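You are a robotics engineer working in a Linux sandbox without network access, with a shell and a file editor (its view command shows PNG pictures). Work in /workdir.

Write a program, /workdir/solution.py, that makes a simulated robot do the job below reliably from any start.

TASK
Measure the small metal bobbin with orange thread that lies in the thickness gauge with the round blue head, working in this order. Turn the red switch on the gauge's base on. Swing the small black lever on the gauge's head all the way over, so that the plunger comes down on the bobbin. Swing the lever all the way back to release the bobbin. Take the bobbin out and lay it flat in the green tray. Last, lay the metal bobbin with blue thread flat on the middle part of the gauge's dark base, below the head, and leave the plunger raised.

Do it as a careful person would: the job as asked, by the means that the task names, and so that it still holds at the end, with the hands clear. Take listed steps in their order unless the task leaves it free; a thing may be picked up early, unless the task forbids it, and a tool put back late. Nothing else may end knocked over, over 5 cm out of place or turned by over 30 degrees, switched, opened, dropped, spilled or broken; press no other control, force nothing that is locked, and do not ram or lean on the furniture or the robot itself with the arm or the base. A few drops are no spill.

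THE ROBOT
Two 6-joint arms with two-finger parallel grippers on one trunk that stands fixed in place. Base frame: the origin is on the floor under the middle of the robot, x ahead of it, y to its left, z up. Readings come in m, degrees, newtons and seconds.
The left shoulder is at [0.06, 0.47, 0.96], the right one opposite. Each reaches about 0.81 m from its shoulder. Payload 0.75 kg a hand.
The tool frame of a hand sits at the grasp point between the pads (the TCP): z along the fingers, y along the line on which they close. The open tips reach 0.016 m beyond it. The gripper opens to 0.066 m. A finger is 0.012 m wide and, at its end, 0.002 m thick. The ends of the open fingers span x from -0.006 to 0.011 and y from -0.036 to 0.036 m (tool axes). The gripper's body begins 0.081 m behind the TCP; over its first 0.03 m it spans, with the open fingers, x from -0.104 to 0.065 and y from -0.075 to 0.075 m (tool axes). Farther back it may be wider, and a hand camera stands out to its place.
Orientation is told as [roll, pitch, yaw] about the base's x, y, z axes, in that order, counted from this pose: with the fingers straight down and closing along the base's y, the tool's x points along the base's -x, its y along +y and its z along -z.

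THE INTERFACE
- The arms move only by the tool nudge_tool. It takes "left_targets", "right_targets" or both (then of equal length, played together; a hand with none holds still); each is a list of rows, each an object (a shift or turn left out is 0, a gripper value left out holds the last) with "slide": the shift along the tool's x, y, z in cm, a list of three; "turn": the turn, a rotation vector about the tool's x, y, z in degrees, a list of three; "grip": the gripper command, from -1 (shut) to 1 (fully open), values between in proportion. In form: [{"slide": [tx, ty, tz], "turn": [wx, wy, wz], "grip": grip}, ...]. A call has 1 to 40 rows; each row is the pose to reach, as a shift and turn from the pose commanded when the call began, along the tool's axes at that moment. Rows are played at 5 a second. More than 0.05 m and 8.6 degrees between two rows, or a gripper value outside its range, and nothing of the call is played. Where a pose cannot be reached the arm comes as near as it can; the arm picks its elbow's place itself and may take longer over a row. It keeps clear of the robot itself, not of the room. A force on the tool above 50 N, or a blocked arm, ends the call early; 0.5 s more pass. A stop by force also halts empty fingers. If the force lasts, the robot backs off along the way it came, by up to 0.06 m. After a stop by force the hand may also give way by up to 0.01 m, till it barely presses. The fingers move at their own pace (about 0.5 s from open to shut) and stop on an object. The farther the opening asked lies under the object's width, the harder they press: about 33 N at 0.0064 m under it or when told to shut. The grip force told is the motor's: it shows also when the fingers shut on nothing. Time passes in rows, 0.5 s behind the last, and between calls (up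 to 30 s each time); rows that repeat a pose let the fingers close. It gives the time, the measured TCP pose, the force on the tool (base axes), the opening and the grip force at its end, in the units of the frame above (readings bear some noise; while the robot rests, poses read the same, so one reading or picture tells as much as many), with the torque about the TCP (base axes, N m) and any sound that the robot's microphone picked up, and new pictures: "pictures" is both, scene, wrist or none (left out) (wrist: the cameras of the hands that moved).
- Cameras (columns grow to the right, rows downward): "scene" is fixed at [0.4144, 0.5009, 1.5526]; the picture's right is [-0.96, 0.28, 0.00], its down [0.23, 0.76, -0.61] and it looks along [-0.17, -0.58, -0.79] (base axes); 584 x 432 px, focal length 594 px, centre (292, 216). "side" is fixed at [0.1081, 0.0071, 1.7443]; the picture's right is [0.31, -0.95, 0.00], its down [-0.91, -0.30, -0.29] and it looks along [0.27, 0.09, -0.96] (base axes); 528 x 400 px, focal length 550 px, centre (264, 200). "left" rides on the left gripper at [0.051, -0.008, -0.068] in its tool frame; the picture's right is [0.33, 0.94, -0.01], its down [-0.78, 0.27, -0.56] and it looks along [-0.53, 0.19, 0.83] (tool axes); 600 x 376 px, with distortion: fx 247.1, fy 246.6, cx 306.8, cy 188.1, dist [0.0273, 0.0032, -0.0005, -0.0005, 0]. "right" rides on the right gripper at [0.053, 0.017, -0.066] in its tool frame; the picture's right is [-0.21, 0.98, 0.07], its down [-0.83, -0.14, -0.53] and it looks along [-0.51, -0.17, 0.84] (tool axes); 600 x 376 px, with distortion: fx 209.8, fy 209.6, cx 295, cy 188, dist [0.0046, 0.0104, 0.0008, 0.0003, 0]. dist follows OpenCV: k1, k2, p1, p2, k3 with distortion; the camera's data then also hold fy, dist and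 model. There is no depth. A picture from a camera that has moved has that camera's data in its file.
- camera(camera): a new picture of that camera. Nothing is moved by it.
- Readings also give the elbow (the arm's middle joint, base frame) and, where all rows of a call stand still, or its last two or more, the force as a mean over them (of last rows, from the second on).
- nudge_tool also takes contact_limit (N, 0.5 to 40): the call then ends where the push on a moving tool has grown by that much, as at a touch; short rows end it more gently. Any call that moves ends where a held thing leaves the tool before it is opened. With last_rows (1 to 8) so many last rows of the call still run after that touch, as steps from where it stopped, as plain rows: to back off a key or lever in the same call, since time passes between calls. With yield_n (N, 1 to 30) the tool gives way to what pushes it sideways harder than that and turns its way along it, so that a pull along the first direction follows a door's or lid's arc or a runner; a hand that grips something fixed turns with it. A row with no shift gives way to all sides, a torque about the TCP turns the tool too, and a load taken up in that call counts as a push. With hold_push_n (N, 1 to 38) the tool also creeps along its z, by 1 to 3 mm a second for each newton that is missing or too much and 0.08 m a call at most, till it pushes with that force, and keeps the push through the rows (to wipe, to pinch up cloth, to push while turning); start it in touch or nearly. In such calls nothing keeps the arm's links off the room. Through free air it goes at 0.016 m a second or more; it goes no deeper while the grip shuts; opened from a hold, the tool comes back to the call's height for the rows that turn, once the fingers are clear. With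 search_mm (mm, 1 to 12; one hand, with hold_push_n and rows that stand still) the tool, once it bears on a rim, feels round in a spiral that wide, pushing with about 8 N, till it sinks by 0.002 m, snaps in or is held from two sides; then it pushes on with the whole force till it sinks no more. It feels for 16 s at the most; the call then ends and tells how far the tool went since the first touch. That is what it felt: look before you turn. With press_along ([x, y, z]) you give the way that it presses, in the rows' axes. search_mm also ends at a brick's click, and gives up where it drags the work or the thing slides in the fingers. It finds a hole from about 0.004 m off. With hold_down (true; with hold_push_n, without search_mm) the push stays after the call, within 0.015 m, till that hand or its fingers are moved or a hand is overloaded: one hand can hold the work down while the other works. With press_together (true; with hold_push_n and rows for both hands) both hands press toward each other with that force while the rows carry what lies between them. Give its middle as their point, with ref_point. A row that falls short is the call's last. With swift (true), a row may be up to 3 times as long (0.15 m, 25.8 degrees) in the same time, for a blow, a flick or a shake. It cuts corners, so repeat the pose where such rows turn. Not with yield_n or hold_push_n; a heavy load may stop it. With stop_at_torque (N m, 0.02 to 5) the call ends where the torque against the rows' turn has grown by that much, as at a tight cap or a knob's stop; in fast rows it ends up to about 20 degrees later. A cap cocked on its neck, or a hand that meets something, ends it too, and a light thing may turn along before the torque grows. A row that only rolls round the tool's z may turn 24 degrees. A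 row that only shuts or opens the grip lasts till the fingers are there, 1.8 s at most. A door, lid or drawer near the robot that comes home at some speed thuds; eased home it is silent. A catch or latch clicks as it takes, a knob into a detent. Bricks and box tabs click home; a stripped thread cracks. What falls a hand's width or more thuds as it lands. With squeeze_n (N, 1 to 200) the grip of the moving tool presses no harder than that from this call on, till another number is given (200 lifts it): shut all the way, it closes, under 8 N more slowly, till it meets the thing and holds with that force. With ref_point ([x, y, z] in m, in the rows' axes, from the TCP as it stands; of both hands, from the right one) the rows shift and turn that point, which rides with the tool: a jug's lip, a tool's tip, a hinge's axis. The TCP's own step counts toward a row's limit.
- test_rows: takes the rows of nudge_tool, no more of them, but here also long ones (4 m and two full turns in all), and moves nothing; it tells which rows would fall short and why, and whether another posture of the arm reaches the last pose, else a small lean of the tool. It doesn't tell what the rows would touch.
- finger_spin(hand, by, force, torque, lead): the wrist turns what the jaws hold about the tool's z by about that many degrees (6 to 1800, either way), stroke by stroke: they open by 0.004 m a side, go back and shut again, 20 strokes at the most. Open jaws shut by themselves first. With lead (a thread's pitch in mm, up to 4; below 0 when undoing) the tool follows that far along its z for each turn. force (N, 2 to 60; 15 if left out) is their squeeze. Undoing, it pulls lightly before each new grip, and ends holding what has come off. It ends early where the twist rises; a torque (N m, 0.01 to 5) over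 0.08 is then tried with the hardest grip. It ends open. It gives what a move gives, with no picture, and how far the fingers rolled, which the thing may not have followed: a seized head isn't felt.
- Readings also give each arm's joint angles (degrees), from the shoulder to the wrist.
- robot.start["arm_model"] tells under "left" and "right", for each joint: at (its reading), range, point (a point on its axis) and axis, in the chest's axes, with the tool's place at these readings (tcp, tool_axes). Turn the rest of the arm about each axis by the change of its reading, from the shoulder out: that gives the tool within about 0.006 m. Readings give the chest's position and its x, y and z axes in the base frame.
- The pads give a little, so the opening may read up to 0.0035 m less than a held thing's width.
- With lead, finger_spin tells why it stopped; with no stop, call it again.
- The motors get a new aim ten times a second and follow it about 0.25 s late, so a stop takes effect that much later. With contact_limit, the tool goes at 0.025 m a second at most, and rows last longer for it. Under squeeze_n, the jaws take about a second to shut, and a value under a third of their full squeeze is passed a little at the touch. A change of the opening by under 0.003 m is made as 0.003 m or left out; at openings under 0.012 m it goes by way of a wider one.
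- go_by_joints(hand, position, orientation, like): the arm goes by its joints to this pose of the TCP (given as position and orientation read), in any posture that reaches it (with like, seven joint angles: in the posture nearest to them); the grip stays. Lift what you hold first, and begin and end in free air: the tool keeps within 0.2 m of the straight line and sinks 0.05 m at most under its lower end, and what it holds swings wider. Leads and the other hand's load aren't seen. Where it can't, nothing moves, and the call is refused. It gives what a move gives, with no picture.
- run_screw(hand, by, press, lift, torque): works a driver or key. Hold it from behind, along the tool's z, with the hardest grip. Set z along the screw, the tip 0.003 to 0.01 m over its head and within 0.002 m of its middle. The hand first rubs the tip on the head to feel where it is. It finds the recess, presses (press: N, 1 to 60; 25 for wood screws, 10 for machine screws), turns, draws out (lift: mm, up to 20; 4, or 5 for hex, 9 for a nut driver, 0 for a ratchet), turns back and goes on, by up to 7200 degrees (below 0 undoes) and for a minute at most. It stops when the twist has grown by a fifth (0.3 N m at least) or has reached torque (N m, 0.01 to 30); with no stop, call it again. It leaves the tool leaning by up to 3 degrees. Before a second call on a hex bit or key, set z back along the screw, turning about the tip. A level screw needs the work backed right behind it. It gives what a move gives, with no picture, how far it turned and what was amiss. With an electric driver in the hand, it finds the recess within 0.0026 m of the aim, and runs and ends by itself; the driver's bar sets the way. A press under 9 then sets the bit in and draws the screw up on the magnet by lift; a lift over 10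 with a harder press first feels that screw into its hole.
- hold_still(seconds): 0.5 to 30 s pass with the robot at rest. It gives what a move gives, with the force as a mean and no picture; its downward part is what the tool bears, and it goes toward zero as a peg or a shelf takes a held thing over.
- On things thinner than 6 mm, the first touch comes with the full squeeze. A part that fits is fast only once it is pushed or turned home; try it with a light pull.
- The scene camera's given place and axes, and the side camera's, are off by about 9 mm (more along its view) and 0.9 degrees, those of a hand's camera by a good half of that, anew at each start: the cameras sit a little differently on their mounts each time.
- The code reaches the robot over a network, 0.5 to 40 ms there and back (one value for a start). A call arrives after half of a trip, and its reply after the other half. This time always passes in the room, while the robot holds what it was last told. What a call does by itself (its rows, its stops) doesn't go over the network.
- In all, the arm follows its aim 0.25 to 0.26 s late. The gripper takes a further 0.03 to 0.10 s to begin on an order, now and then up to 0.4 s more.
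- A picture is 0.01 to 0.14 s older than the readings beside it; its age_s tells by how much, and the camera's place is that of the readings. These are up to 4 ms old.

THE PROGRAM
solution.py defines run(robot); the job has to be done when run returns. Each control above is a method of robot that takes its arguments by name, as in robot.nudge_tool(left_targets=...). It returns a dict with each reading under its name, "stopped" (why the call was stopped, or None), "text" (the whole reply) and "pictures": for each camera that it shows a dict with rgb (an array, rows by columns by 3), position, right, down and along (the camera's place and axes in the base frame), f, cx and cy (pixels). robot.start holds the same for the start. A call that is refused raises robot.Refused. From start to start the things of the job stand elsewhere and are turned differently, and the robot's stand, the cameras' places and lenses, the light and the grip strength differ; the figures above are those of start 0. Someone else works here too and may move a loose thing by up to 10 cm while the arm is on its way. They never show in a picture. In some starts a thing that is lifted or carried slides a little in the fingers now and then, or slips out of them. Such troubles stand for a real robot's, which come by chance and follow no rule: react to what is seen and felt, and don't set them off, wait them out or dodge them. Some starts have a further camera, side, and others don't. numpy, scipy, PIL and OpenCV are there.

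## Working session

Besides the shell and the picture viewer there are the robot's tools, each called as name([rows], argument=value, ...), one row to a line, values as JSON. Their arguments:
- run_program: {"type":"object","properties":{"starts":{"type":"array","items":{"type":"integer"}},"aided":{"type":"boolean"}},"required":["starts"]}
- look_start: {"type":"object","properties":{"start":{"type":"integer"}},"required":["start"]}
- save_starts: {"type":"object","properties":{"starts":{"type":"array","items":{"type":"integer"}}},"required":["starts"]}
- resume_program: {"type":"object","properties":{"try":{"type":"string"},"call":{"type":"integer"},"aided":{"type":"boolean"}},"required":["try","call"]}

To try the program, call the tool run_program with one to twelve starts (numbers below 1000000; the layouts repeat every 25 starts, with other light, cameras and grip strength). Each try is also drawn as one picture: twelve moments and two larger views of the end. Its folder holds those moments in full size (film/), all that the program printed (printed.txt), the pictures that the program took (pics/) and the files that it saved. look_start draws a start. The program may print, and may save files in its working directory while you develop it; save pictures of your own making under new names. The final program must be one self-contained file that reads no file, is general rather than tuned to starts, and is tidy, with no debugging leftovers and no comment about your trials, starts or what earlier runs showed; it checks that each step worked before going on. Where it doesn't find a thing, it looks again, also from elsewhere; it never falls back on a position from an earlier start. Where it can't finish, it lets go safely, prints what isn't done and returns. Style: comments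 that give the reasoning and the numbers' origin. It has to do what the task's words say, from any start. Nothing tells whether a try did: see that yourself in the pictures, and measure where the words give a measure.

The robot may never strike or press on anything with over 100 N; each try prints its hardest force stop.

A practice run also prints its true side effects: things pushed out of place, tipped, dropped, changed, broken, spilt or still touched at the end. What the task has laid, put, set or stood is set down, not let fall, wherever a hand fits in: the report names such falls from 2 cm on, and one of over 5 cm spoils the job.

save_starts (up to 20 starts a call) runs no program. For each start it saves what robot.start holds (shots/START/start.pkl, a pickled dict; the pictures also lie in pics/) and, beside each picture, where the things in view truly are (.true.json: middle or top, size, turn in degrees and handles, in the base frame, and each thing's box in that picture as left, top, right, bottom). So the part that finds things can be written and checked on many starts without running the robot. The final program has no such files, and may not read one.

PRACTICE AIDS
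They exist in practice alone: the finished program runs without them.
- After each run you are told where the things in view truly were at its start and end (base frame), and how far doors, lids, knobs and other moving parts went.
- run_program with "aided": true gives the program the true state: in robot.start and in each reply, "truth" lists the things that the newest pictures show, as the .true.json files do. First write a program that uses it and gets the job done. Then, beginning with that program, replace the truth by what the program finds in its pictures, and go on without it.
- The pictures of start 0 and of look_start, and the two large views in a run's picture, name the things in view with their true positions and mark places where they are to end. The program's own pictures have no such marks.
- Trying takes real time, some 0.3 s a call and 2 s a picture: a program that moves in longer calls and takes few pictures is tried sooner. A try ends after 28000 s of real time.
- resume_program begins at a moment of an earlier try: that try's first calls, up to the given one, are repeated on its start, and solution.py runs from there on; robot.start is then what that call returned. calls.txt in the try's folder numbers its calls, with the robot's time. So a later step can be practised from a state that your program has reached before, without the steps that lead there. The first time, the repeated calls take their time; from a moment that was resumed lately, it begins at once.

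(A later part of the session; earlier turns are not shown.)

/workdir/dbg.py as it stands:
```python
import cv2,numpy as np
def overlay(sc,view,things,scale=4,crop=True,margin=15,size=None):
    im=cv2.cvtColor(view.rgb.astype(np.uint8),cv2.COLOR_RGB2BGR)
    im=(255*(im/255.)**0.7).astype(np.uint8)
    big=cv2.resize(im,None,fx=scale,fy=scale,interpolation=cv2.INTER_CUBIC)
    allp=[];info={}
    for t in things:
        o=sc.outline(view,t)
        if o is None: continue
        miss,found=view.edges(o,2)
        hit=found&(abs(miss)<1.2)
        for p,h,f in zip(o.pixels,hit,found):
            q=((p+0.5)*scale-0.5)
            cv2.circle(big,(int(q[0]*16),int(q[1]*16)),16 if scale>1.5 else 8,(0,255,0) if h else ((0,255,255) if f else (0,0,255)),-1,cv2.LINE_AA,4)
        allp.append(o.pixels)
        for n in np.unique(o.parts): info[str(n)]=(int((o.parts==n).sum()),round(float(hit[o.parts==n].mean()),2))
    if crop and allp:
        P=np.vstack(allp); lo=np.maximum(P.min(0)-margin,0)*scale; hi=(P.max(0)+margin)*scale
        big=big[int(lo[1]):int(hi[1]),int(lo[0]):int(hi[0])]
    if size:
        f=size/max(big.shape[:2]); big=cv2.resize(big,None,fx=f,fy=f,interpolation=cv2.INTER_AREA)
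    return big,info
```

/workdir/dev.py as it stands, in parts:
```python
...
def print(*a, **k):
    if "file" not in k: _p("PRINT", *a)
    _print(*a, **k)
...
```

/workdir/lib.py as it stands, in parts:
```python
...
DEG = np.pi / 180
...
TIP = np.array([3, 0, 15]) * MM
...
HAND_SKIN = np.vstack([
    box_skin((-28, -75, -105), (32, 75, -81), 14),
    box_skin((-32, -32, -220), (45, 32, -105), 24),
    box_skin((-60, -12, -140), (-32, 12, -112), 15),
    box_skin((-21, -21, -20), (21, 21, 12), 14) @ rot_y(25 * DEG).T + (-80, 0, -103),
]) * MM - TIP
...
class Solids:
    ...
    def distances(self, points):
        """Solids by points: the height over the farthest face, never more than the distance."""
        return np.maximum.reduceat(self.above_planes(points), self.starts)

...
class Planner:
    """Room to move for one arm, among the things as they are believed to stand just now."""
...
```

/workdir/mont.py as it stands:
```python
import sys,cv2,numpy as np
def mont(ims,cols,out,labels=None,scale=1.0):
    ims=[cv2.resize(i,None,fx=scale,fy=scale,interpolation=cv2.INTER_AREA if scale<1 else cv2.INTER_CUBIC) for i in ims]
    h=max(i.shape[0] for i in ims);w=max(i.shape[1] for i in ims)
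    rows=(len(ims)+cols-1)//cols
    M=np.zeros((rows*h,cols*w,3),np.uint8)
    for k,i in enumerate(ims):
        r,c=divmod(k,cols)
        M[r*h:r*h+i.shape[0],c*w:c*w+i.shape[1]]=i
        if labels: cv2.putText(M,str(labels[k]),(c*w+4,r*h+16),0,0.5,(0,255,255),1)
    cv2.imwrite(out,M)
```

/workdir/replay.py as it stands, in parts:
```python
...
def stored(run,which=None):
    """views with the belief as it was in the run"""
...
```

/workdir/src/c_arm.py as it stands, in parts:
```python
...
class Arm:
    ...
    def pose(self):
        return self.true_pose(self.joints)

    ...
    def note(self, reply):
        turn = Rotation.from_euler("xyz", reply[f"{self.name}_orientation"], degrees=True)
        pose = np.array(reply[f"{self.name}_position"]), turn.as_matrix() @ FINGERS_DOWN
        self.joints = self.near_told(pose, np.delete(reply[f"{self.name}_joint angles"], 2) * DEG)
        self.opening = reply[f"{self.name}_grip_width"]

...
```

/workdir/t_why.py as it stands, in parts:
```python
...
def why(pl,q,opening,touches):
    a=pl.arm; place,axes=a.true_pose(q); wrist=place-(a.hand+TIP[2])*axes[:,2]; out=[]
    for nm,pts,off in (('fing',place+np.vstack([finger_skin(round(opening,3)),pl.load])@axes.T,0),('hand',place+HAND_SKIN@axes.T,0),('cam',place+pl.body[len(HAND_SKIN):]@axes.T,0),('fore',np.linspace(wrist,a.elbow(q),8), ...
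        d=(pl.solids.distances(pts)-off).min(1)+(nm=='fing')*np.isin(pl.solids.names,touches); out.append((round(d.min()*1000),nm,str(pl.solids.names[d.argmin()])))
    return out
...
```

run_program(starts=[10,11,13,4,19,20], aided=true)

```text
start 10: the program ran to its end; ended at 434 s after 209 calls; force stops 0; side effects: none; picture: runs/012_start10/film.png
truly, at the start (base frame, m): thickness gauge power switch middle [0.691, 0.437, 0.803], turned to 0.0 degrees (shut 0.0, open 90.0); thickness gauge lift lever middle [0.7, 0.519, 0.946], turned to 70.0 degrees (shut 0.0, open 70.0); bobbin middle [0.71, 0.485, 0.796], turned -174.0 degrees; green work tray top [0.699, 0.251, 0.767], turned 11.0 degrees; bobbin middle [0.65, 0.605, 0.767], turned 65.0 degrees; thickness gauge anvil top [0.71, 0.485, 0.791], turned -84.0 degrees
truly, at the end (base frame, m): thickness gauge power switch middle [0.691, 0.438, 0.803], turned to 90.0 degrees (shut 0.0, open 90.0); thickness gauge lift lever middle [0.7, 0.521, 0.945], turned to 68.7 degrees (shut 0.0, open 70.0); bobbin middle [0.703, 0.251, 0.771], turned -173.0 degrees; green work tray top [0.699, 0.251, 0.767], turned 11.0 degrees; bobbin middle [0.709, 0.48, 0.796], turned 65.0 degrees; thickness gauge anvil top [0.709, 0.486, 0.791], turned -84.0 degrees
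truly, parts that move: thickness gauge power switch turns from 0 (shut) to 90 (open) degrees: 0 at the start, 0 to 90 on the way, 90 at the end; thickness gauge lift lever turns from 0 (shut) to 70 (open) degrees: 70 at the start, -0 to 70 on the way, 68.7 at the end; thickness gauge plunger slides from 0 (shut) to 20 (open) mm: 18.9 at the start, 8.1 to 18.9 on the way, 18.5 at the end; needles drawer slides from 0 (shut) to 313 (open) mm: 0 at the start, 0 to 0 on the way, 0 at the end; multimeter range dial turns from 0 (shut) to 120 (open) degrees: 0 at the start, 0 to 0 on the way, 0 at the end; fuses drawer slides from 0 (shut) to 313 (open) mm: 0 at the start, 0 to 0 on the way, 0 at the end; snap press ram slides from 0 (shut) to 29 (open) mm: -0 at the start, -0 to -0 on the way, -0 at the end; snap press lever turns from 0 (shut) to 55 (open) degrees: -0 at the start, -0 to -0 on the way, -0 at the end
Done.

start 11: the program ran to its end; ended at 517 s after 256 calls; force stops 0; side effects: none; picture: runs/012_start11/film.png
truly, at the start (base frame, m): thickness gauge power switch middle [0.672, -0.549, 0.89], turned to 0.0 degrees (shut 0.0, open 90.0); thickness gauge lift lever middle [0.683, -0.458, 1.047], turned to 70.0 degrees (shut 0.0, open 70.0); bobbin middle [0.693, -0.496, 0.882], turned -174.0 degrees; green work tray top [0.712, -0.71, 0.85], turned -122.0 degrees; bobbin middle [0.6, -0.345, 0.851], turned 36.0 degrees; thickness gauge anvil top [0.693, -0.496, 0.877], turned -84.0 degrees
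truly, at the end (base frame, m): thickness gauge power switch middle [0.65, -0.549, 0.89], turned to 90.0 degrees (shut 0.0, open 90.0); thickness gauge lift lever middle [0.656, -0.457, 1.047], turned to 68.7 degrees (shut 0.0, open 70.0); bobbin middle [0.681, -0.691, 0.855], turned -176.0 degrees; green work tray top [0.712, -0.709, 0.85], turned -122.0 degrees; bobbin middle [0.668, -0.502, 0.882], turned -34.0 degrees; thickness gauge anvil top [0.668, -0.494, 0.877], turned -81.0 degrees
truly, parts that move: thickness gauge power switch turns from 0 (shut) to 90 (open) degrees: 0 at the start, 0 to 90 on the way, 90 at the end; thickness gauge lift lever turns from 0 (shut) to 70 (open) degrees: 70 at the start, -0 to 70 on the way, 68.7 at the end; thickness gauge plunger slides from 0 (shut) to 22 (open) mm: 20.9 at the start, 9 to 20.9 on the way, 20.3 at the end; multimeter range dial turns from 0 (shut) to 120 (open) degrees: 0 at the start, 0 to 0 on the way, 0 at the end; fuses drawer slides from 0 (shut) to 346 (open) mm: 0 at the start, 0 to 0 on the way, 0 at the end; snap press ram slides from 0 (shut) to 32 (open) mm: -0 at the start, -0 to -0 on the way, -0 at the end; snap press lever turns from 0 (shut) to 55 (open) degrees: -0 at the start, -0 to -0 on the way, -0 at the end; bobbins drawer slides from 0 (shut) to 346 (open) mm: 0 at the start, 0 to 0 on the way, 0 at the end
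Done.

start 13: the program ran to its end; ended at 614 s after 228 calls; force stops 0; side effects: none; picture: runs/012_start13/film.png
truly, at the start (base frame, m): thickness gauge power switch middle [0.308, -0.121, 0.793], turned to 0.0 degrees (shut 0.0, open 90.0); thickness gauge lift lever middle [0.332, -0.043, 0.934], turned to 70.0 degrees (shut 0.0, open 70.0); bobbin middle [0.335, -0.078, 0.786], turned 176.0 degrees; green work tray top [0.308, -0.245, 0.757], turned 85.0 degrees; bobbin middle [0.303, 0.062, 0.758], turned 20.0 degrees; thickness gauge anvil top [0.335, -0.078, 0.782], turned -94.0 degrees; thickness gauge plunger middle [0.335, -0.086, 0.838], slid to 0.0187 (shut 0.0, open 0.02); thickness gauge middle [0.358, -0.087, 0.862], turned -94.0 degrees; thread cone middle [0.57, 0.465, 0.815], turned 173.0 degrees; work tray middle [0.308, -0.245, 0.772], turned 85.0 degrees; thread cone middle [0.586, 0.549, 0.815], turned 154.0 degrees; bobbin middle [0.562, 0.361, 0.761], turned 76.0 degrees; bobbin middle [0.559, 0.324, 0.761], turned 107.0 degrees; bobbin tray middle [0.559, 0.324, 0.762], turned -92.0 degrees; multimeter range dial middle [0.535, -0.299, 0.793], turned to 0.0 degrees (shut 0.0, open 120.0); bobbin middle [0.557, 0.286, 0.761], turned -129.0 degrees
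truly, at the end (base frame, m): thickness gauge power switch middle [0.308, -0.123, 0.793], turned to 90.0 degrees (shut 0.0, open 90.0); thickness gauge lift lever middle [0.332, -0.044, 0.934], turned to 70.0 degrees (shut 0.0, open 70.0); bobbin middle [0.34, -0.247, 0.761], turned -174.0 degrees; green work tray top [0.308, -0.245, 0.757], turned 85.0 degrees; bobbin middle [0.334, -0.084, 0.786], turned -80.0 degrees; thickness gauge anvil top [0.335, -0.079, 0.782], turned -94.0 degrees
truly, parts that move: thickness gauge power switch turns from 0 (shut) to 90 (open) degrees: 0 at the start, 0 to 90 on the way, 90 at the end; thickness gauge lift lever turns from 0 (shut) to 70 (open) degrees: 70 at the start, -0 to 70 on the way, 70 at the end; thickness gauge plunger slides from 0 (shut) to 20 (open) mm: 18.7 at the start, 8 to 18.7 on the way, 18.5 at the end; multimeter range dial turns from 0 (shut) to 120 (open) degrees: 0 at the start, 0 to 0 on the way, 0 at the end; cooling fan rotor turns from 0 (shut) to 360 (open) degrees: -0 at the start, -0 to -0 on the way, -0 at the end; snap press ram slides from 0 (shut) to 29 (open) mm: -0 at the start, -0 to -0 on the way, -0 at the end
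Done.

start 4: the program ran to its end; ended at 734 s after 261 calls; force stops 0; side effects: none; picture: runs/012_start4/film.png
truly, at the start (base frame, m): thickness gauge power switch middle [0.341, 0.024, 0.782], turned to 0.0 degrees (shut 0.0, open 90.0); thickness gauge lift lever middle [0.359, 0.103, 0.922], turned to 70.0 degrees (shut 0.0, open 70.0); bobbin middle [0.365, 0.069, 0.775], turned 179.0 degrees; green work tray top [0.376, -0.186, 0.746], turned 173.0 degrees; bobbin middle [0.245, 0.134, 0.747], turned -89.0 degrees; thickness gauge anvil top [0.365, 0.069, 0.771], turned -91.0 degrees; thickness gauge plunger middle [0.364, 0.061, 0.827], slid to 0.0185 (shut 0.0, open 0.02); thickness gauge middle [0.388, 0.061, 0.85], turned -91.0 degrees; work tray middle [0.376, -0.186, 0.761], turned 173.0 degrees; snap press lever middle [0.717, 0.169, 1.042], turned to -0.0 degrees (shut 0.0, open 55.0); bodysuit tab middle [0.544, 0.181, 0.743], its own corners [[0.599, 0.243, 0.743], [0.486, 0.241, 0.743], [0.489, 0.118, 0.743], [0.602, 0.12, 0.743]], 100% lying open; snap stud middle [0.541, 0.307, 0.752], turned 179.0 degrees; multimeter range dial middle [0.576, -0.138, 0.782], turned to 0.0 degrees (shut 0.0, open 120.0); needle plate middle [0.547, 0.021, 0.745], turned -111.0 degrees; snap stud middle [0.541, 0.33, 0.752], turned 179.0 degrees; stud dish middle [0.541, 0.331, 0.749], turned -93.0 degrees
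truly, at the end (base frame, m): thickness gauge power switch middle [0.339, 0.027, 0.782], turned to 90.0 degrees (shut 0.0, open 90.0); thickness gauge lift lever middle [0.359, 0.106, 0.922], turned to 70.0 degrees (shut 0.0, open 70.0); bobbin middle [0.379, -0.183, 0.751], turned 165.0 degrees; green work tray top [0.376, -0.186, 0.746], turned 173.0 degrees; bobbin middle [0.364, 0.064, 0.775], turned -69.0 degrees; thickness gauge anvil top [0.364, 0.072, 0.771], turned -92.0 degrees
truly, parts that move: thickness gauge power switch turns from 0 (shut) to 90 (open) degrees: 0 at the start, 0 to 90 on the way, 90 at the end; thickness gauge lift lever turns from 0 (shut) to 70 (open) degrees: 70 at the start, -0 to 70 on the way, 70 at the end; thickness gauge plunger slides from 0 (shut) to 20 (open) mm: 18.5 at the start, 8 to 18.5 on the way, 18.3 at the end; snap press lever turns from 0 (shut) to 55 (open) degrees: -0 at the start, -0 to -0 on the way, -0 at the end; multimeter range dial turns from 0 (shut) to 120 (open) degrees: 0 at the start, 0 to 0 on the way, 0 at the end; snap press ram slides from 0 (shut) to 29 (open) mm: -0 at the start, -0 to -0 on the way, -0 at the end; cooling fan rotor turns from 0 (shut) to 360 (open) degrees: -0 at the start, -0 to -0 on the way, -0 at the end
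Done.

start 19: the program ran to its end; ended at 551 s after 208 calls; force stops 0; side effects: none; picture: runs/012_start19/film.png
truly, at the start (base frame, m): thickness gauge power switch middle [0.358, -0.14, 0.776], turned to 0.0 degrees (shut 0.0, open 90.0); thickness gauge lift lever middle [0.385, -0.064, 0.915], turned to 70.0 degrees (shut 0.0, open 70.0); bobbin middle [0.387, -0.098, 0.769], turned 173.0 degrees; green work tray top [0.375, -0.357, 0.741], turned -166.0 degrees; bobbin middle [0.345, -0.015, 0.742], turned 63.0 degrees; thickness gauge anvil top [0.387, -0.098, 0.765], turned -97.0 degrees; thickness gauge plunger middle [0.386, -0.106, 0.821], slid to 0.0184 (shut 0.0, open 0.02); thickness gauge middle [0.409, -0.108, 0.844], turned -97.0 degrees; work tray middle [0.375, -0.357, 0.756], turned -166.0 degrees
truly, at the end (base frame, m): thickness gauge power switch middle [0.359, -0.14, 0.776], turned to 90.0 degrees (shut 0.0, open 90.0); thickness gauge lift lever middle [0.386, -0.064, 0.915], turned to 70.0 degrees (shut 0.0, open 70.0); bobbin middle [0.376, -0.356, 0.745], turned 141.0 degrees; green work tray top [0.375, -0.357, 0.741], turned -166.0 degrees; bobbin middle [0.372, -0.099, 0.769], turned 54.0 degrees; thickness gauge anvil top [0.387, -0.098, 0.765], turned -97.0 degrees
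truly, parts that move: thickness gauge power switch turns from 0 (shut) to 90 (open) degrees: 0 at the start, 0 to 90 on the way, 90 at the end; thickness gauge lift lever turns from 0 (shut) to 70 (open) degrees: 70 at the start, -0 to 70 on the way, 70 at the end; thickness gauge plunger slides from 0 (shut) to 20 (open) mm: 18.4 at the start, 7.9 to 18.4 on the way, 18.2 at the end; multimeter range dial turns from 0 (shut) to 120 (open) degrees: 0 at the start, 0 to 0 on the way, 0 at the end; fuses drawer slides from 0 (shut) to 305 (open) mm: 0 at the start, 0 to 0 on the way, 0 at the end; snap press ram slides from 0 (shut) to 28 (open) mm: -0 at the start, -0 to -0 on the way, -0 at the end; cooling fan rotor turns from 0 (shut) to 360 (open) degrees: -0 at the start, -0 to -0 on the way, -0 at the end
Starting the step over: the right arm was held up (fell short).
Starting the step over: the right arm was held up (fell short).
Starting the step over: the right arm was held up (fell short).
Done.

start 20: the program ran to its end; ended at 642 s after 299 calls; force stops 0; side effects: none; picture: runs/012_start20/film.png
truly, at the start (base frame, m): thickness gauge power switch middle [0.495, -0.105, 0.907], turned to 0.0 degrees (shut 0.0, open 90.0); thickness gauge lift lever middle [0.517, -0.014, 1.068], turned to 70.0 degrees (shut 0.0, open 70.0); bobbin middle [0.522, -0.054, 0.9], turned 179.0 degrees; green work tray top [0.468, -0.286, 0.867], turned -160.0 degrees; bobbin middle [0.483, 0.032, 0.867], turned -35.0 degrees; thickness gauge anvil top [0.522, -0.054, 0.895], turned -91.0 degrees; work tray middle [0.468, -0.286, 0.884], turned -160.0 degrees
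truly, at the end (base frame, m): thickness gauge power switch middle [0.495, -0.103, 0.907], turned to 90.0 degrees (shut 0.0, open 90.0); thickness gauge lift lever middle [0.515, -0.012, 1.068], turned to 70.0 degrees (shut 0.0, open 70.0); bobbin middle [0.454, -0.252, 0.872], turned 131.0 degrees; green work tray top [0.468, -0.286, 0.867], turned -160.0 degrees; bobbin middle [0.52, -0.06, 0.9], turned -28.0 degrees; thickness gauge anvil top [0.521, -0.052, 0.895], turned -89.0 degrees; work tray middle [0.468, -0.286, 0.884], turned -160.0 degrees
truly, parts that move: thickness gauge power switch turns from 0 (shut) to 90 (open) degrees: 0 at the start, 0 to 90 on the way, 90 at the end; thickness gauge lift lever turns from 0 (shut) to 70 (open) degrees: 70 at the start, 0 to 70 on the way, 70 at the end; thickness gauge plunger slides from 0 (shut) to 23 (open) mm: 21.3 at the start, 9.2 to 21.3 on the way, 20.9 at the end; multimeter range dial turns from 0 (shut) to 120 (open) degrees: 0 at the start, 0 to 0 on the way, 0 at the end; fuses drawer slides from 0 (shut) to 352 (open) mm: 0 at the start, 0 to 0 on the way, 0 at the end; snap press lever turns from 0 (shut) to 55 (open) degrees: -0 at the start, -0 to -0 on the way, -0 at the end; snap press ram slides from 0 (shut) to 33 (open) mm: -0 at the start, -0 to -0 on the way, -0 at the end; cooling fan rotor turns from 0 (shut) to 360 (open) degrees: 0 at the start, 0 to 0 on the way, 0 at the end
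Starting the step over: the switch does not come to its end.
Done.
```

```bash
cd /workdir; echo 19; grep -B3 -A1 "TEXT.*short\|TEXT.*near" runs/012_start19/dev.txt | cut -c1-420; echo 20; grep "PLAN right switch\|TURN\|] switch\|PRINT" runs/012_start20/dev.txt | cut -c1-200 | head -50; for s in 10 11; do echo $s; grep "PLAN .* lever\|TURN\|] lever" runs/012_start$s/dev.txt | cut -c1-200; done
```

```text
19
[135] bobbin orange 0.2 (array([0.1, 7.3, 4.6]), 'orange')
[135] PLAN right picking_ways 3.5 [-30.   54.   57.3] q [ 75.  52.  68. -49.  87. -57.]
[137]   swing left 1 err [ 0.1 -0.3  0.1 -0.4  0.1  0.4]
[140] TEXT nudge_tool None ["right hand out of reach, approached as far as the arm can: row 12 (row 12: the arm would meet the robot's body; short by 0.004 m and 1.0 degrees)"]
[140] PRINT Starting the step over: the right arm was held up (fell short).
[140] PLAN right picking_ways 4.7 [-30.   54.   57.3] q [ 75.  52.  68. -49.  87. -57.]
[142] TEXT nudge_tool None ["right hand out of reach, approached as far as the arm can: row 1 (row 1: the arm would meet the robot's body; short by 0.003 m and 0.0 degrees)"]
[142] PRINT Starting the step over: the right arm was held up (fell short).
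--
[150]   follow err [0.2 0.4 0.5] 0.3 F [2.2 8.4 5.1]
[151]   follow err [0.  0.8 0.3] 0.3 F [ 8.2 18.9 -8.2]
[152]   grip 0 18.3 12.6
[153] TEXT nudge_tool None ["right hand out of reach, approached as far as the arm can: row 17 (row 17: the arm would meet the robot's body; short by 0.004 m and 0.0 degrees)"]
[153] PRINT Starting the step over: the right arm was held up (fell short).
20
[10] PLAN right switch_ways 2.0 [ 30. -70.  44. 180.] q [  47.    9.  106.  -34.   25. -140.]
[12] switch 42.8 [45.0]
[14] switch 47.5 [45.0]
[41] TURN 4:20 7:23 11:27 15:31 19:35 23:39 26:42 30:46 34:50 38:54 42:58 46:62 50:66 54:69 58:73 62:77 66:82 70:85 ([85.4, 70.0], ([0.0, 0.0, 0.0], 0.0))
[45] switch -50.9 [-43.8]
[45] PLAN right switch_ways 3.8 [ 16. -21.  44. 180.] q [  54.   13.  101.  -47.   39. -115.]
[48] switch -43.9 [-43.8]
[50] switch -45.0 [-43.8]
[65] TURN 3:90 6:90 10:90 13:90 17:90 20:90 ([90.0, 70.0], ([1.0, 1.0, 0.0], 0.0))
[69] switch -51.4 [-45.0]
[69] PLAN right switch_ways 3.9 [ 16. -21.  44. 180.] q [  54.   13.  100.  -48.   39. -114.]
[71] switch -45.1 [-45.0]
[73] switch -46.3 [-45.0]
[85] TURN 3:90 7:90 10:90 14:90 17:90 21:90 ([90.0, 70.0], ([1.0, 1.0, 0.0], 0.0))
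[89] switch -51.9 [-45.0]
[89] PLAN right switch_ways 3.9 [ 16. -21.  44. 180.] q [  54.   13.  100.  -48.   39. -114.]
[91] switch -44.8 [-45.0]
[93] switch -46.8 [-45.0]
[103] TURN 3:90 7:90 10:90 13:90 17:90 20:90 ([90.0, 70.0], ([1.0, 1.0, 0.0], 0.0))
[107] switch -51.8 [-45.0]
[107] PLAN right switch_ways 3.9 [ 16. -21.  44. 180.] q [  54.   13.  100.  -48.   39. -114.]
[109] switch -46.4 [-45.0]
[111] switch -46.8 [-45.0]
[122] TURN 3:90 6:90 10:90 14:90 17:90 21:90 ([90.0, 70.0], ([1.0, 1.0, 0.0], 0.0))
[126] switch -52.3 [-45.0]
[126] PRINT Starting the step over: the switch does not come to its end.
[126] PLAN right switch_ways 3.8 [ 16. -21.  36. 180.] q [  51.   16.   91.  -32.   47. -130.]
[128] switch -46.1 [-45.0]
[130] switch -45.7 [-45.0]
[145] TURN 3:90 7:90 10:90 14:90 17:90 21:90 ([90.0, 70.0], ([1.0, 1.0, 0.0], -1.0))
[149] switch -44.7 [-45.0]
[187] TURN 2:68 6:68 10:67 14:67 18:64 21:60 25:57 29:53 33:47 37:39 41:31 44:28 49:22 52:17 57:12 61:7 65:3* 68:1* ([90.0, 0.7], ([0.0, 2.0, 0.0], 2.0))
[221] TURN 3:1 6:2 10:2 14:3 18:6 22:9 26:19 29:24 34:33 38:38 41:40 45:44 49:49 52:52 56:56 60:60 64:65 68:68* 71:70* ([90.0, 70.0], ([-1.0, 2.0, 0.0], 2.0))
[299] PRINT Done.
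10
[40] TURN 4:5 7:8 10:12 14:15 17:19 21:25 24:28 27:32 31:35 34:39 38:42 41:46 45:49 48:53 52:61 55:64 59:67 62:73 ([72.9, 70.0], ([0.0, 0.0, 0.0], 0.0))
[61] TURN 4:76 7:80 10:84 14:87* 17:90* ([90.0, 70.0], ([0.0, 0.0, 0.0], 0.0))
[65] PLAN left lever_ways -1.0 [-40.   0.  58.   0.] q [ -3.  16. 117.   5. -31.  -8.]
[68] lever 69.8 [70.0] [0.0184]
[70] lever 71.1 [70.0] [0.0184]
[89] TURN 3:67 7:63 10:60 13:57 16:54 20:51 23:48 27:44 30:41 33:38 37:34 40:31 ([90.0, 31.2], ([0.0, 1.0, 0.0], 0.0))
[93] lever 32.4 [31.2] [0.0083]
[93] PLAN left lever_ways 4.1 [-42.4 -20.    0.   90. ] q [ -17.   14.  103. -103.  -30.    4.]
[96] lever 31.0 [31.2] [0.0083]
[98] lever 31.0 [31.2] [0.0083]
[112] TURN 3:28 7:25 10:21 14:17 17:14 21:10 24:7 28:3* 31:-0* ([90.0, -0.0], ([0.0, 1.0, 0.0], 0.0))
[116] lever -0.7 [-0.0] [0.0083]
[116] PLAN left lever_ways 3.2 [ 64. -20.   0.  90.] q [-19.  30. 120. -37. -65. -77.]
[118] lever -0.6 [-0.0] [0.0083]
[120] lever -0.5 [-0.0] [0.0083]
[145] TURN 4:3 7:6 10:9 14:12 18:16 22:20 25:24 28:27 32:31 35:34 39:38 43:42 46:45 50:49 53:52 57:56 60:60 64:63 ([90.0, 63.0], ([-1.0, 1.0, 0.0], 0.0))
[149] lever 68.6 [68.6, -0.0] [0.0185]
11
[33] TURN 4:4 7:7 11:11 15:15 19:19 23:23 27:27 30:30 34:34 38:38 42:42 46:46 ([46.2, 70.0], ([0.0, 0.0, 0.0], 0.0))
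[54] TURN 3:80 7:82 10:85 13:88* 16:90* ([90.0, 70.0], ([0.0, 1.0, 0.0], 0.0))
[58] PLAN right lever_ways -0.6 [-24.   0.  10.   0.] q [-2. 32. 31.  7. 88. -1.]
[63] lever 70.0 [70.0] [0.0205]
[65] lever 69.9 [70.0] [0.0205]
[81] TURN 4:69 9:68 12:68 15:68 19:68 23:68 25:68 ([90.0, 67.5], ([-8.0, 1.0, 0.0], 1.0))
[85] lever 64.9 [68.1] [0.0204]
[85] PLAN right lever_ways 0.0 [-18.9   0.   10.    0. ] q [-2. 20. 55.  8. 72. -3.]
[87] lever 67.7 [68.1] [0.0204]
[89] lever 67.9 [68.1] [0.0204]
[102] TURN 4:68 8:68 12:68 16:68 20:68 ([90.0, 67.8], ([-16.0, 1.0, 0.0], 2.0))
[106] lever 67.2 [68.0] [0.0203]
[106] PLAN right lever_ways 0.0 [-21.2   0.   10.    0. ] q [-3. 21. 51.  9. 76. -4.]
[108] lever 67.7 [68.0] [0.0203]
[110] lever 67.6 [68.0] [0.0203]
[121] TURN 4:68 8:68 11:68 15:68 19:68 22:68 ([90.0, 67.7], ([-25.0, 1.0, 0.0], 3.0))
[125] lever 61.4 [68.0] [0.0201]
[125] PLAN right lever_ways 4.1 [-71.4 -30.    0.   90. ] q [ 15.  24.  52. 150. -81. -71.]
[130] lever 67.5 [68.0] [0.0201]
[132] lever 67.3 [68.0] [0.0201]
[154] TURN 4:66 8:62 12:58 16:53 20:49 24:44 27:41 32:36 36:32 40:29 44:24 48:20 52:16 55:12 60:8 64:4 68:0* 71:-0* ([90.0, -0.0], ([-25.0, 1.0, 0.0], 3.0))
[158] lever -0.3 [-0.0] [0.0092]
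[158] PLAN right lever_ways 3.3 [ 64. -30.   0.  90.] q [ 19.   9. 127.  55. -58.  62.]
[160] lever -0.1 [-0.0] [0.0092]
[162] lever -0.2 [-0.0] [0.0092]
[184] TURN 3:2 7:3 10:6 14:10 17:14 21:19 25:23 28:27 32:31 35:34 39:38 43:42 46:45 50:49 53:52 57:57 60:60 64:64 ([90.0, 64.0], ([-25.0, 2.0, 0.0], 3.0))
[188] lever 68.5 [68.6] [0.0203]
```

```bash
cd /workdir && export OMP_NUM_THREADS=1 && python3 - <<'E'
from replay import *
from t_why import why
L=pickle.load(open('runs/012_start19/log.pkl','rb'))
for i,j,v,rep in stored('012_start19',[135]):
    a=j.arms[1]
    for k in range(137,156):
        n,kw,rep=L[1][k]
        if n=='camera' or isinstance(rep,str): print(k+1,n); continue
        a.note(rep); pl=Planner(j.scene,a); place,axes=a.pose(); pts=place+HAND_SKIN@axes.T
        d=pl.solids.distances(pts)[list(pl.solids.names).index('deck')]
        print(k+1,n,a.joints/DEG,'short' in rep['text'],round(d.min()*1000),(HAND_SKIN[d.argmin()]+TIP)*1000,pts[d.argmin()]*1000,why(pl,a.joints,a.opening,())[3])
E
sed -n '/^\[135\]/,/^\[175\]/p' runs/012_start19/dev.txt | cut -c1-150
```

```text
138 nudge_tool [ 39.  -6.  82. -19. 108. -29.] False 361 [-28.  75. -81.] [ 278. -244. 1204.] (230, 'fore', 'mount')
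139 nudge_tool [ 74.  36.  61. -33.  98. -50.] False 135 [-94.  21. -83.] [216.  46. 978.] (132, 'fore', 'mount')
140 nudge_tool [ 75.  51.  67. -46.  89. -56.] True 14 [-107.   21. -112.] [194.  36. 827.] (80, 'fore', 'deck')
141 go_by_joints [ 75.  50.  67. -46.  88. -56.] False 13 [-107.   21. -112.] [193.  34. 826.] (79, 'fore', 'deck')
142 nudge_tool [ 75.  50.  67. -46.  88. -56.] True 13 [-107.   21. -112.] [193.  34. 825.] (79, 'fore', 'deck')
143 go_by_joints [ 75.  50.  67. -46.  88. -56.] False 12 [-107.   21. -112.] [192.  34. 825.] (79, 'fore', 'deck')
144 nudge_tool [ 75.  51.  69. -47.  86. -58.] False 16 [-107.   21. -112.] [196.  24. 813.] (66, 'fore', 'deck')
145 camera
146 nudge_tool [ 71.  52.  74. -50.  79. -56.] False 37 [ -32.   32. -174.] [217.  -8. 880.] (36, 'fore', 'deck')
147 camera
148 nudge_tool [ 71.  52.  74. -50.  79. -56.] False 37 [ -32.   32. -174.] [217.  -9. 879.] (35, 'fore', 'deck')
149 nudge_tool [ 69.  53.  75. -51.  77. -55.] False 41 [ -32.   32. -197.] [215.  -7. 884.] (25, 'fore', 'deck')
150 nudge_tool [ 68.  53.  76. -52.  76. -54.] False 42 [ -32.   32. -197.] [222. -13. 875.] (32, 'fore', 'deck')
151 nudge_tool [ 68.  53.  77. -52.  75. -54.] False 41 [ -32.   32. -197.] [221. -14. 876.] (31, 'fore', 'deck')
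152 nudge_tool [ 68.  53.  77. -52.  75. -54.] False 40 [ -32.   32. -197.] [220. -15. 876.] (30, 'fore', 'deck')
153 nudge_tool [ 75.  53.  71. -48.  83. -55.] True 13 [-107.   21. -112.] [193.  18. 788.] (41, 'fore', 'deck')
154 go_by_joints [ 75.  53.  71. -47.  83. -55.] False 12 [-107.   21. -112.] [192.  17. 788.] (41, 'fore', 'deck')
155 nudge_tool [ 58.  18. 112. -33.  76. -34.] False 70 [-107.   21. -112.] [ 250. -120.  898.] (67, 'fore', 'bezel')
156 nudge_tool [ 42.  22. 120. -42.  57. -47.] False 92 [ -28.   75. -105.] [ 272. -295.  885.] (74, 'fore', 'bezel')
[135] look ['g0.98', 't0.95'] tip [-61.8  65.   87.3] corr [ 2.1  2.  -1.3] k 0.931
[135] bobbin orange 0.2 (array([0.1, 7.3, 4.6]), 'orange')
[135] PLAN right picking_ways 3.5 [-30.   54.   57.3] q [ 75.  52.  68. -49.  87. -57.]
[137]   swing left 1 err [ 0.1 -0.3  0.1 -0.4  0.1  0.4]
[140] TEXT nudge_tool None ["right hand out of reach, approached as far as the arm can: row 12 (row 12: the arm would meet the robot's body; short by 
[140] PRINT Starting the step over: the right arm was held up (fell short).
[140] PLAN right picking_ways 4.7 [-30.   54.   57.3] q [ 75.  52.  68. -49.  87. -57.]
[142] TEXT nudge_tool None ["right hand out of reach, approached as far as the arm can: row 1 (row 1: the arm would meet the robot's body; short by 0.
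[142] PRINT Starting the step over: the right arm was held up (fell short).
[142] PLAN right picking_ways 4.4 [-30.   52.   57.3] q [ 75.  51.  69. -48.  86. -58.]
[144]   swing right 1 err [-0.   0.1 -0.3  0.3  0.  -0. ]
[145] look ['g1.00', 't0.00'] tip [-55.2  38.9  58. ] corr [-0.5  0.5  0.1] k 0.9308
[145] bobbin orange 0.025 (array([-0.3,  8.1,  4.6]), 'orange')
[146]   follow err [-0.8  0.4 -1.4] 0.3 F [1.4 6.7 3.8]
[147] look ['g0.99', 't0.00'] tip [-20.4  18.6  26.2] corr [0.4 0.1 0.7] k 0.9314
[147] bobbin orange 0.025 (array([-0.3,  8. ,  4.6]), 'orange')
[148]   follow err [-0.4 -0.2 -2. ] 0.3 F [ 2.   6.5 -7.5]
[149]   follow err [-0.1  0.8 -0.2] 0.6 F [1.9 5.  4.7]
[150]   follow err [0.2 0.4 0.5] 0.3 F [2.2 8.4 5.1]
[151]   follow err [0.  0.8 0.3] 0.3 F [ 8.2 18.9 -8.2]
[152]   grip 0 18.3 12.6
[153] TEXT nudge_tool None ["right hand out of reach, approached as far as the arm can: row 17 (row 17: the arm would meet the robot's body; short by 
[153] PRINT Starting the step over: the right arm was held up (fell short).
[156]   swing right 3 err [ 0.1 -0.3  0.2 -0.1 -0.2  0.3]
[157] look ['g0.00', 't0.72'] tip [  20.6 -266.9   42. ] corr [ 0.2  0.1 -0.2] k 0.9314
[158]   follow err [0.1 0.9 1.3] 0.3 F [1.8 3.5 5.8]
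[159] look ['g0.00', 't0.61'] tip [  19.5 -271.     9.6] corr [0.  0.1 0.1] k 0.9315
[160]   follow err [0.3 0.7 0.8] 0.2 F [-10.1  -5.7   6.7]
[161]   follow err [0.8 1.  1.2] 0.6 F [2.8 3.5 5. ]
[162]   grip 28 28.3 0.0
[164]   grip 66 65.9 0.1
[165] look ['g0.92', 't0.89'] tip [  -5.8 -229.8   51.8] corr [0.1 0.3 0.1] k 0.932
[165] bobbin orange 0.025 (array([  20.6, -268.1,  -21.4]), None)
[167]   swing right 1 err [ 0.  -0.2  0.  -0.1 -0.2 -0. ]
[169] PLAN right viewing_ways 2.6 [75. 65.] q [ 48.  26. 138. 155.  49.   4.]
[171]   swing right 2 err [ 0.1 -0.3 -0.2 -0.1 -0.3 -0.2]
[172] look ['g0.95', 't0.00'] tip [-77.7   7.7  67.9] corr [ 0.4 -0.3 -0.7] k 0.9322
[172] bobbin blue 0.2 False
[172] PLAN right viewing_ways 2.8 [75. 65.] q [ 48.  25. 138. 155.  49.   4.]
[173]   swing right 1 err [ 0.1 -0.2  0.1  0.3  0.   0.1]
[174] look ['g1.00', 't0.00'] tip [-79.9   7.8  67.7] corr [ 0.1  0.1 -0. ] k 0.9322
[174] bobbin blue 0.2 False
[174] PLAN right viewing_ways 2.7 [75. 55.] q [ 36.  15. 144. 134.  38.  15.]
[175]   swing right 2 err [ 0.1  0.2  0.1  0.2 -0.  -0.2]
```

```bash
cd /workdir && export OMP_NUM_THREADS=1 && python3 - <<'E'
from replay import *
from t_why import why
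for run in ('012_start13','012_start4','012_start19'):
  L=pickle.load(open(f'runs/{run}/log.pkl','rb')); print(run)
  for i,j,v,rep in stored(run,[max(L[2])]):
    for nm in j.scene.belief.index:
        if nm.split()[-1] in('zeros','flex','shift','wobble','tip'): j.scene.belief.mean[j.scene.belief.index[nm]]=0
    for k,(n,kw,rep) in enumerate(L[1]):
        if n!='nudge_tool' or isinstance(rep,str): continue
        a=j.arms['right_targets' in kw]
        a.note(rep); pl=Planner(j.scene,a); place,axes=a.pose(); pts=place+HAND_SKIN@axes.T
        d=pl.solids.distances(pts)[list(pl.solids.names).index('deck')]; f=why(pl,a.joints,a.opening,())[3]
        if d.min()<.022 or f[0]<15: print(k+1,a.name,'short' in rep['text'],round(d.min()*1000),(HAND_SKIN[d.argmin()]+TIP)*1000,pts[d.argmin()]*1000,f)
E
sed -n '/^\[175\]/,$p' runs/012_start19/dev.txt | grep "PLAN\|bobbin" | cut -c1-150; cat ov.py; python3 ov.py 012_start19 '[172,176]' gauge nocrop
```

```text
012_start13
33 right False 17 [ -28.  -75. -105.] [ 197. -195.  847.] (39, 'fore', 'deck')
34 right False 17 [ -28.  -75. -105.] [ 197. -195.  848.] (39, 'fore', 'deck')
62 right False 20 [  32.   75. -105.] [ 200. -198.  846.] (39, 'fore', 'deck')
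63 right False 15 [  32.   75. -105.] [ 195. -191.  846.] (39, 'fore', 'deck')
64 right False 10 [  32.   75. -105.] [ 190. -183.  846.] (38, 'fore', 'deck')
65 right False 5 [  32.   75. -105.] [ 185. -174.  846.] (39, 'fore', 'deck')
66 right False 3 [  32.   75. -105.] [ 182. -166.  846.] (39, 'fore', 'deck')
67 right False 3 [  32.   75. -105.] [ 182. -166.  846.] (39, 'fore', 'deck')
71 right False 13 [-107.  -21. -112.] [ 193. -294.  855.] (61, 'fore', 'mount')
161 right False 14 [-107.   21. -112.] [194.  46. 808.] (62, 'fore', 'deck')
163 right False 19 [ -28.   75. -105.] [199. -41. 852.] (52, 'fore', 'deck')
165 right False 19 [ -28.   75. -105.] [199. -43. 850.] (50, 'fore', 'deck')
170 right False 9 [-107.   21. -112.] [189.  45. 800.] (54, 'fore', 'deck')
191 right False 19 [-94.  21. -83.] [118.  61. 862.] (125, 'fore', 'deck')
193 right False 21 [-94.  21. -83.] [ 33. -13. 864.] (124, 'fore', 'mount')
195 right False 3 [-94. -21. -83.] [183. -76. 841.] (77, 'fore', 'bezel')
197 right False 4 [-107.  -21. -112.] [184. -73. 821.] (58, 'fore', 'lever')
199 right False 4 [-107.  -21. -112.] [184. -72. 821.] (58, 'fore', 'lever')
200 right False 6 [ -28.  -75. -105.] [186.  26. 844.] (52, 'fore', 'deck')
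201 right False 10 [ -28.  -75. -105.] [190.  31. 835.] (42, 'fore', 'deck')
202 right False 11 [ -28.  -75. -105.] [191.  31. 835.] (43, 'fore', 'deck')
203 right False 10 [ -28.  -75. -105.] [190.  32. 836.] (43, 'fore', 'deck')
204 right False 10 [ -28.  -75. -105.] [190.  31. 835.] (42, 'fore', 'deck')
205 right False 11 [ -28.  -75. -105.] [191.  32. 836.] (43, 'fore', 'deck')
206 right False 11 [ -28.  -75. -105.] [191.  31. 835.] (42, 'fore', 'deck')
207 right False 11 [ -28.  -75. -105.] [191.  31. 835.] (42, 'fore', 'deck')
208 right False 11 [ -28.  -75. -105.] [191.  32. 836.] (43, 'fore', 'deck')
209 right False 8 [-107.  -21. -112.] [188. -65. 847.] (54, 'fore', 'lever')
211 right False 10 [-107.   21. -112.] [190.  40. 804.] (58, 'fore', 'deck')
213 right False 12 [ -28.   75. -105.] [192. -45. 850.] (51, 'fore', 'deck')
223 right False 12 [-107.   21. -112.] [192.  38. 812.] (66, 'fore', 'deck')
224 right False 12 [-107.   21. -112.] [192.  38. 812.] (66, 'fore', 'deck')
012_start4
16 left False 10 [  32.   75. -105.] [187.  24. 853.] (49, 'fore', 'deck')
18 left False 15 [  32.   75. -105.] [188.  22. 858.] (54, 'fore', 'deck')
19 left False 21 [  32.   75. -105.] [201.  29. 845.] (42, 'fore', 'deck')
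20 left False 16 [  45.   32. -151.] [196. -25. 857.] (33, 'fore', 'deck')
21 left False 15 [  45.   32. -151.] [195. -25. 857.] (33, 'fore', 'deck')
22 left False 14 [  45.   32. -151.] [193. -16. 857.] (33, 'fore', 'deck')
23 left False 14 [  45.   32. -151.] [190.  -6. 857.] (33, 'fore', 'deck')
24 left False 14 [  45.   32. -151.] [189.   4. 857.] (33, 'fore', 'deck')
25 left False 14 [  45.   32. -151.] [188.  14. 857.] (33, 'fore', 'deck')
26 left False 14 [  45.   32. -151.] [188.  23. 857.] (33, 'fore', 'deck')
27 left False 14 [  45.   32. -151.] [188.  34. 857.] (33, 'fore', 'deck')
28 left False 14 [  45.   32. -151.] [189.  43. 857.] (33, 'fore', 'deck')
29 left False 14 [  45.   32. -151.] [191.  53. 857.] (34, 'fore', 'deck')
30 left False 13 [  45.   32. -151.] [192.  62. 856.] (33, 'fore', 'deck')
31 left False 14 [  45.   11. -151.] [194.  51. 857.] (33, 'fore', 'deck')
32 left False 15 [  45.  -11. -151.] [193.  39. 858.] (32, 'fore', 'deck')
33 left False 15 [  45.  -11. -151.] [194.  46. 858.] (32, 'fore', 'deck')
34 left False 16 [  45.  -32. -151.] [191.  36. 859.] (32, 'fore', 'deck')
35 left False 15 [  45.  -32. -151.] [192.  45. 858.] (32, 'fore', 'deck')
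36 left False 16 [  45.  -32. -151.] [193.  57. 859.] (33, 'fore', 'deck')
37 left False 16 [  45.  -32. -151.] [193.  57. 859.] (32, 'fore', 'deck')
49 left False 11 [  32.   75. -105.] [187.  22. 854.] (52, 'fore', 'deck')
51 left False 8 [  32.   75. -105.] [188.  23. 851.] (50, 'fore', 'deck')
52 left False 18 [  45.   32. -151.] [184. -27. 861.] (38, 'fore', 'deck')
53 left False 14 [  45.   32. -151.] [194. -22. 855.] (32, 'fore', 'deck')
54 left False 14 [  45.   32. -151.] [194. -23. 854.] (32, 'fore', 'deck')
55 left False 14 [  45.   32. -151.] [194. -24. 856.] (33, 'fore', 'deck')
56 left False 14 [  45.   32. -151.] [194. -23. 856.] (33, 'fore', 'deck')
57 left False 13 [  45.   32. -151.] [191. -14. 856.] (33, 'fore', 'deck')
58 left False 13 [  45.   32. -151.] [189.  -4. 856.] (33, 'fore', 'deck')
59 left False 13 [  45.   32. -151.] [188.   7. 856.] (34, 'fore', 'deck')
60 left False 13 [  45.   32. -151.] [187.  18. 856.] (33, 'fore', 'deck')
61 left False 13 [  45.   32. -151.] [187.  28. 856.] (33, 'fore', 'deck')
62 left False 13 [  45.   32. -151.] [187.  39. 856.] (33, 'fore', 'deck')
63 left False 13 [  45.   32. -151.] [189.  49. 856.] (33, 'fore', 'deck')
64 left False 11 [  45.   32. -151.] [189.  50. 854.] (32, 'fore', 'deck')
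173 left False 15 [-28.  75. -81.] [174. 164. 858.] (77, 'fore', 'bezel')
174 left False 18 [-28.  75. -81.] [193.  17. 861.] (35, 'fore', 'bezel')
176 left False 12 [-28.  75. -81.] [192.  12. 830.] (35, 'fore', 'bezel')
178 left False 13 [-28.  75. -81.] [193.  10. 809.] (35, 'fore', 'bezel')
179 left False 12 [-28.  75. -81.] [192.   7. 805.] (35, 'fore', 'bezel')
180 left False 12 [-28.  75. -81.] [192.   7. 805.] (35, 'fore', 'bezel')
181 left False 14 [-28.  75. -81.] [194.  35. 828.] (32, 'fore', 'lever')
182 left False 14 [-28.  75. -81.] [194.  35. 828.] (32, 'fore', 'lever')
245 left False 22 [ 32.  75. -81.] [202. 200. 846.] (81, 'fore', 'deck')
012_start19
13 right False 14 [-103.  -21. -103.] [ 193. -249.  857.] (73, 'fore', 'mount')
14 right False 9 [-98. -21. -93.] [ 189. -250.  848.] (71, 'fore', 'mount')
16 right False 21 [-107.  -21. -112.] [ 201. -243.  820.] (73, 'fore', 'deck')
18 right False 22 [-107.  -21. -112.] [ 202. -243.  821.] (73, 'fore', 'deck')
30 right False 18 [-107.  -21. -112.] [ 198. -188.  798.] (50, 'fore', 'deck')
31 right False 15 [-107.  -21. -112.] [ 195. -178.  798.] (50, 'fore', 'deck')
32 right False 13 [-107.  -21. -112.] [ 193. -167.  798.] (51, 'fore', 'deck')
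33 right False 11 [-107.  -21. -112.] [ 191. -155.  798.] (50, 'fore', 'deck')
34 right False 10 [-107.  -21. -112.] [ 190. -144.  798.] (50, 'fore', 'deck')
35 right False 10 [-107.  -21. -112.] [ 190. -132.  798.] (50, 'fore', 'deck')
36 right False 10 [-107.  -21. -112.] [ 190. -122.  798.] (50, 'fore', 'deck')
37 right False 11 [-107.   21. -112.] [ 191. -152.  799.] (50, 'fore', 'deck')
38 right False 11 [-107.   21. -112.] [ 191. -142.  800.] (50, 'fore', 'deck')
39 right False 11 [-107.   21. -112.] [ 191. -130.  800.] (51, 'fore', 'deck')
40 right False 11 [-107.   21. -112.] [ 191. -119.  800.] (51, 'fore', 'deck')
41 right False 13 [-107.   21. -112.] [ 193. -108.  800.] (51, 'fore', 'deck')
42 right False 15 [-107.   21. -112.] [195. -97. 800.] (51, 'fore', 'deck')
43 right False 19 [-107.   21. -112.] [199. -85. 800.] (51, 'fore', 'deck')
140 right True 4 [-107.   21. -112.] [184.  31. 829.] (82, 'fore', 'deck')
142 right True 3 [-107.   21. -112.] [183.  29. 828.] (80, 'fore', 'deck')
144 right False 6 [-107.   21. -112.] [186.  18. 816.] (68, 'fore', 'deck')
153 right True 3 [-107.   21. -112.] [183.  12. 790.] (42, 'fore', 'deck')
171 right False 17 [ -28.  -75. -105.] [ 197. -176.  848.] (34, 'fore', 'deck')
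173 right False 15 [ -28.  -75. -105.] [ 195. -176.  848.] (33, 'fore', 'deck')
180 right False 13 [-94.  21. -83.] [192.  64. 856.] (116, 'fore', 'deck')
182 right False 9 [-107.   21. -112.] [189.  66. 834.] (75, 'fore', 'deck')
184 right False 9 [-107.   21. -112.] [189.  65. 834.] (75, 'fore', 'deck')
185 right False 16 [-107.   21. -112.] [196.  60. 818.] (59, 'fore', 'deck')
186 right False 21 [-107.   21. -112.] [201.  57. 807.] (48, 'fore', 'deck')
187 right False 21 [-107.   21. -112.] [201.  55. 805.] (46, 'fore', 'deck')
188 right False 22 [-107.   21. -112.] [202.  56. 806.] (47, 'fore', 'deck')
189 right False 21 [-107.   21. -112.] [201.  56. 806.] (46, 'fore', 'deck')
190 right False 21 [-107.   21. -112.] [201.  56. 806.] (46, 'fore', 'deck')
191 right False 17 [-107.   21. -112.] [195.  59. 860.] (92, 'fore', 'bezel')
192 right False 8 [-107.   21. -112.] [188.  50. 802.] (54, 'fore', 'deck')
201 right False 11 [-107.   21. -112.] [191.  46. 823.] (74, 'fore', 'deck')
202 right False 11 [-107.   21. -112.] [191.  47. 822.] (74, 'fore', 'deck')
[176] bobbin blue 0.2 (array([-55.3,  92.7, -25.4]), 'blue')
[176] PLAN right picking_ways 4.4 [-30.   28.   57.3] q [ 73.  54.  52. 153. -84. 110.]
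[181] bobbin blue 0.025 (array([-55.3,  93.7, -25.4]), None)
[183] bobbin blue 0.025 (array([-55.5,  91.8, -25.4]), None)
[203] bobbin blue 0.025 (array([-15.8,   4.9,   4.6]), 'blue')
from replay import *
ims=[];lab=[]
things=sys.argv[3].split(',')
for i,j,v,rep in stored(sys.argv[1],eval(sys.argv[2])):
    im,info=overlay(j.scene,v,[t for t in things if t=='fingers' or t in j.scene.belief.index],4,len(sys.argv)<=4,25,600); ims.append(im); lab.append(i); print(i,info)
mont(ims,3,'pics/m1.jpg',lab)
172 {'base': (40, 0.95)}
176 {'base': (61, 0.97)}
```

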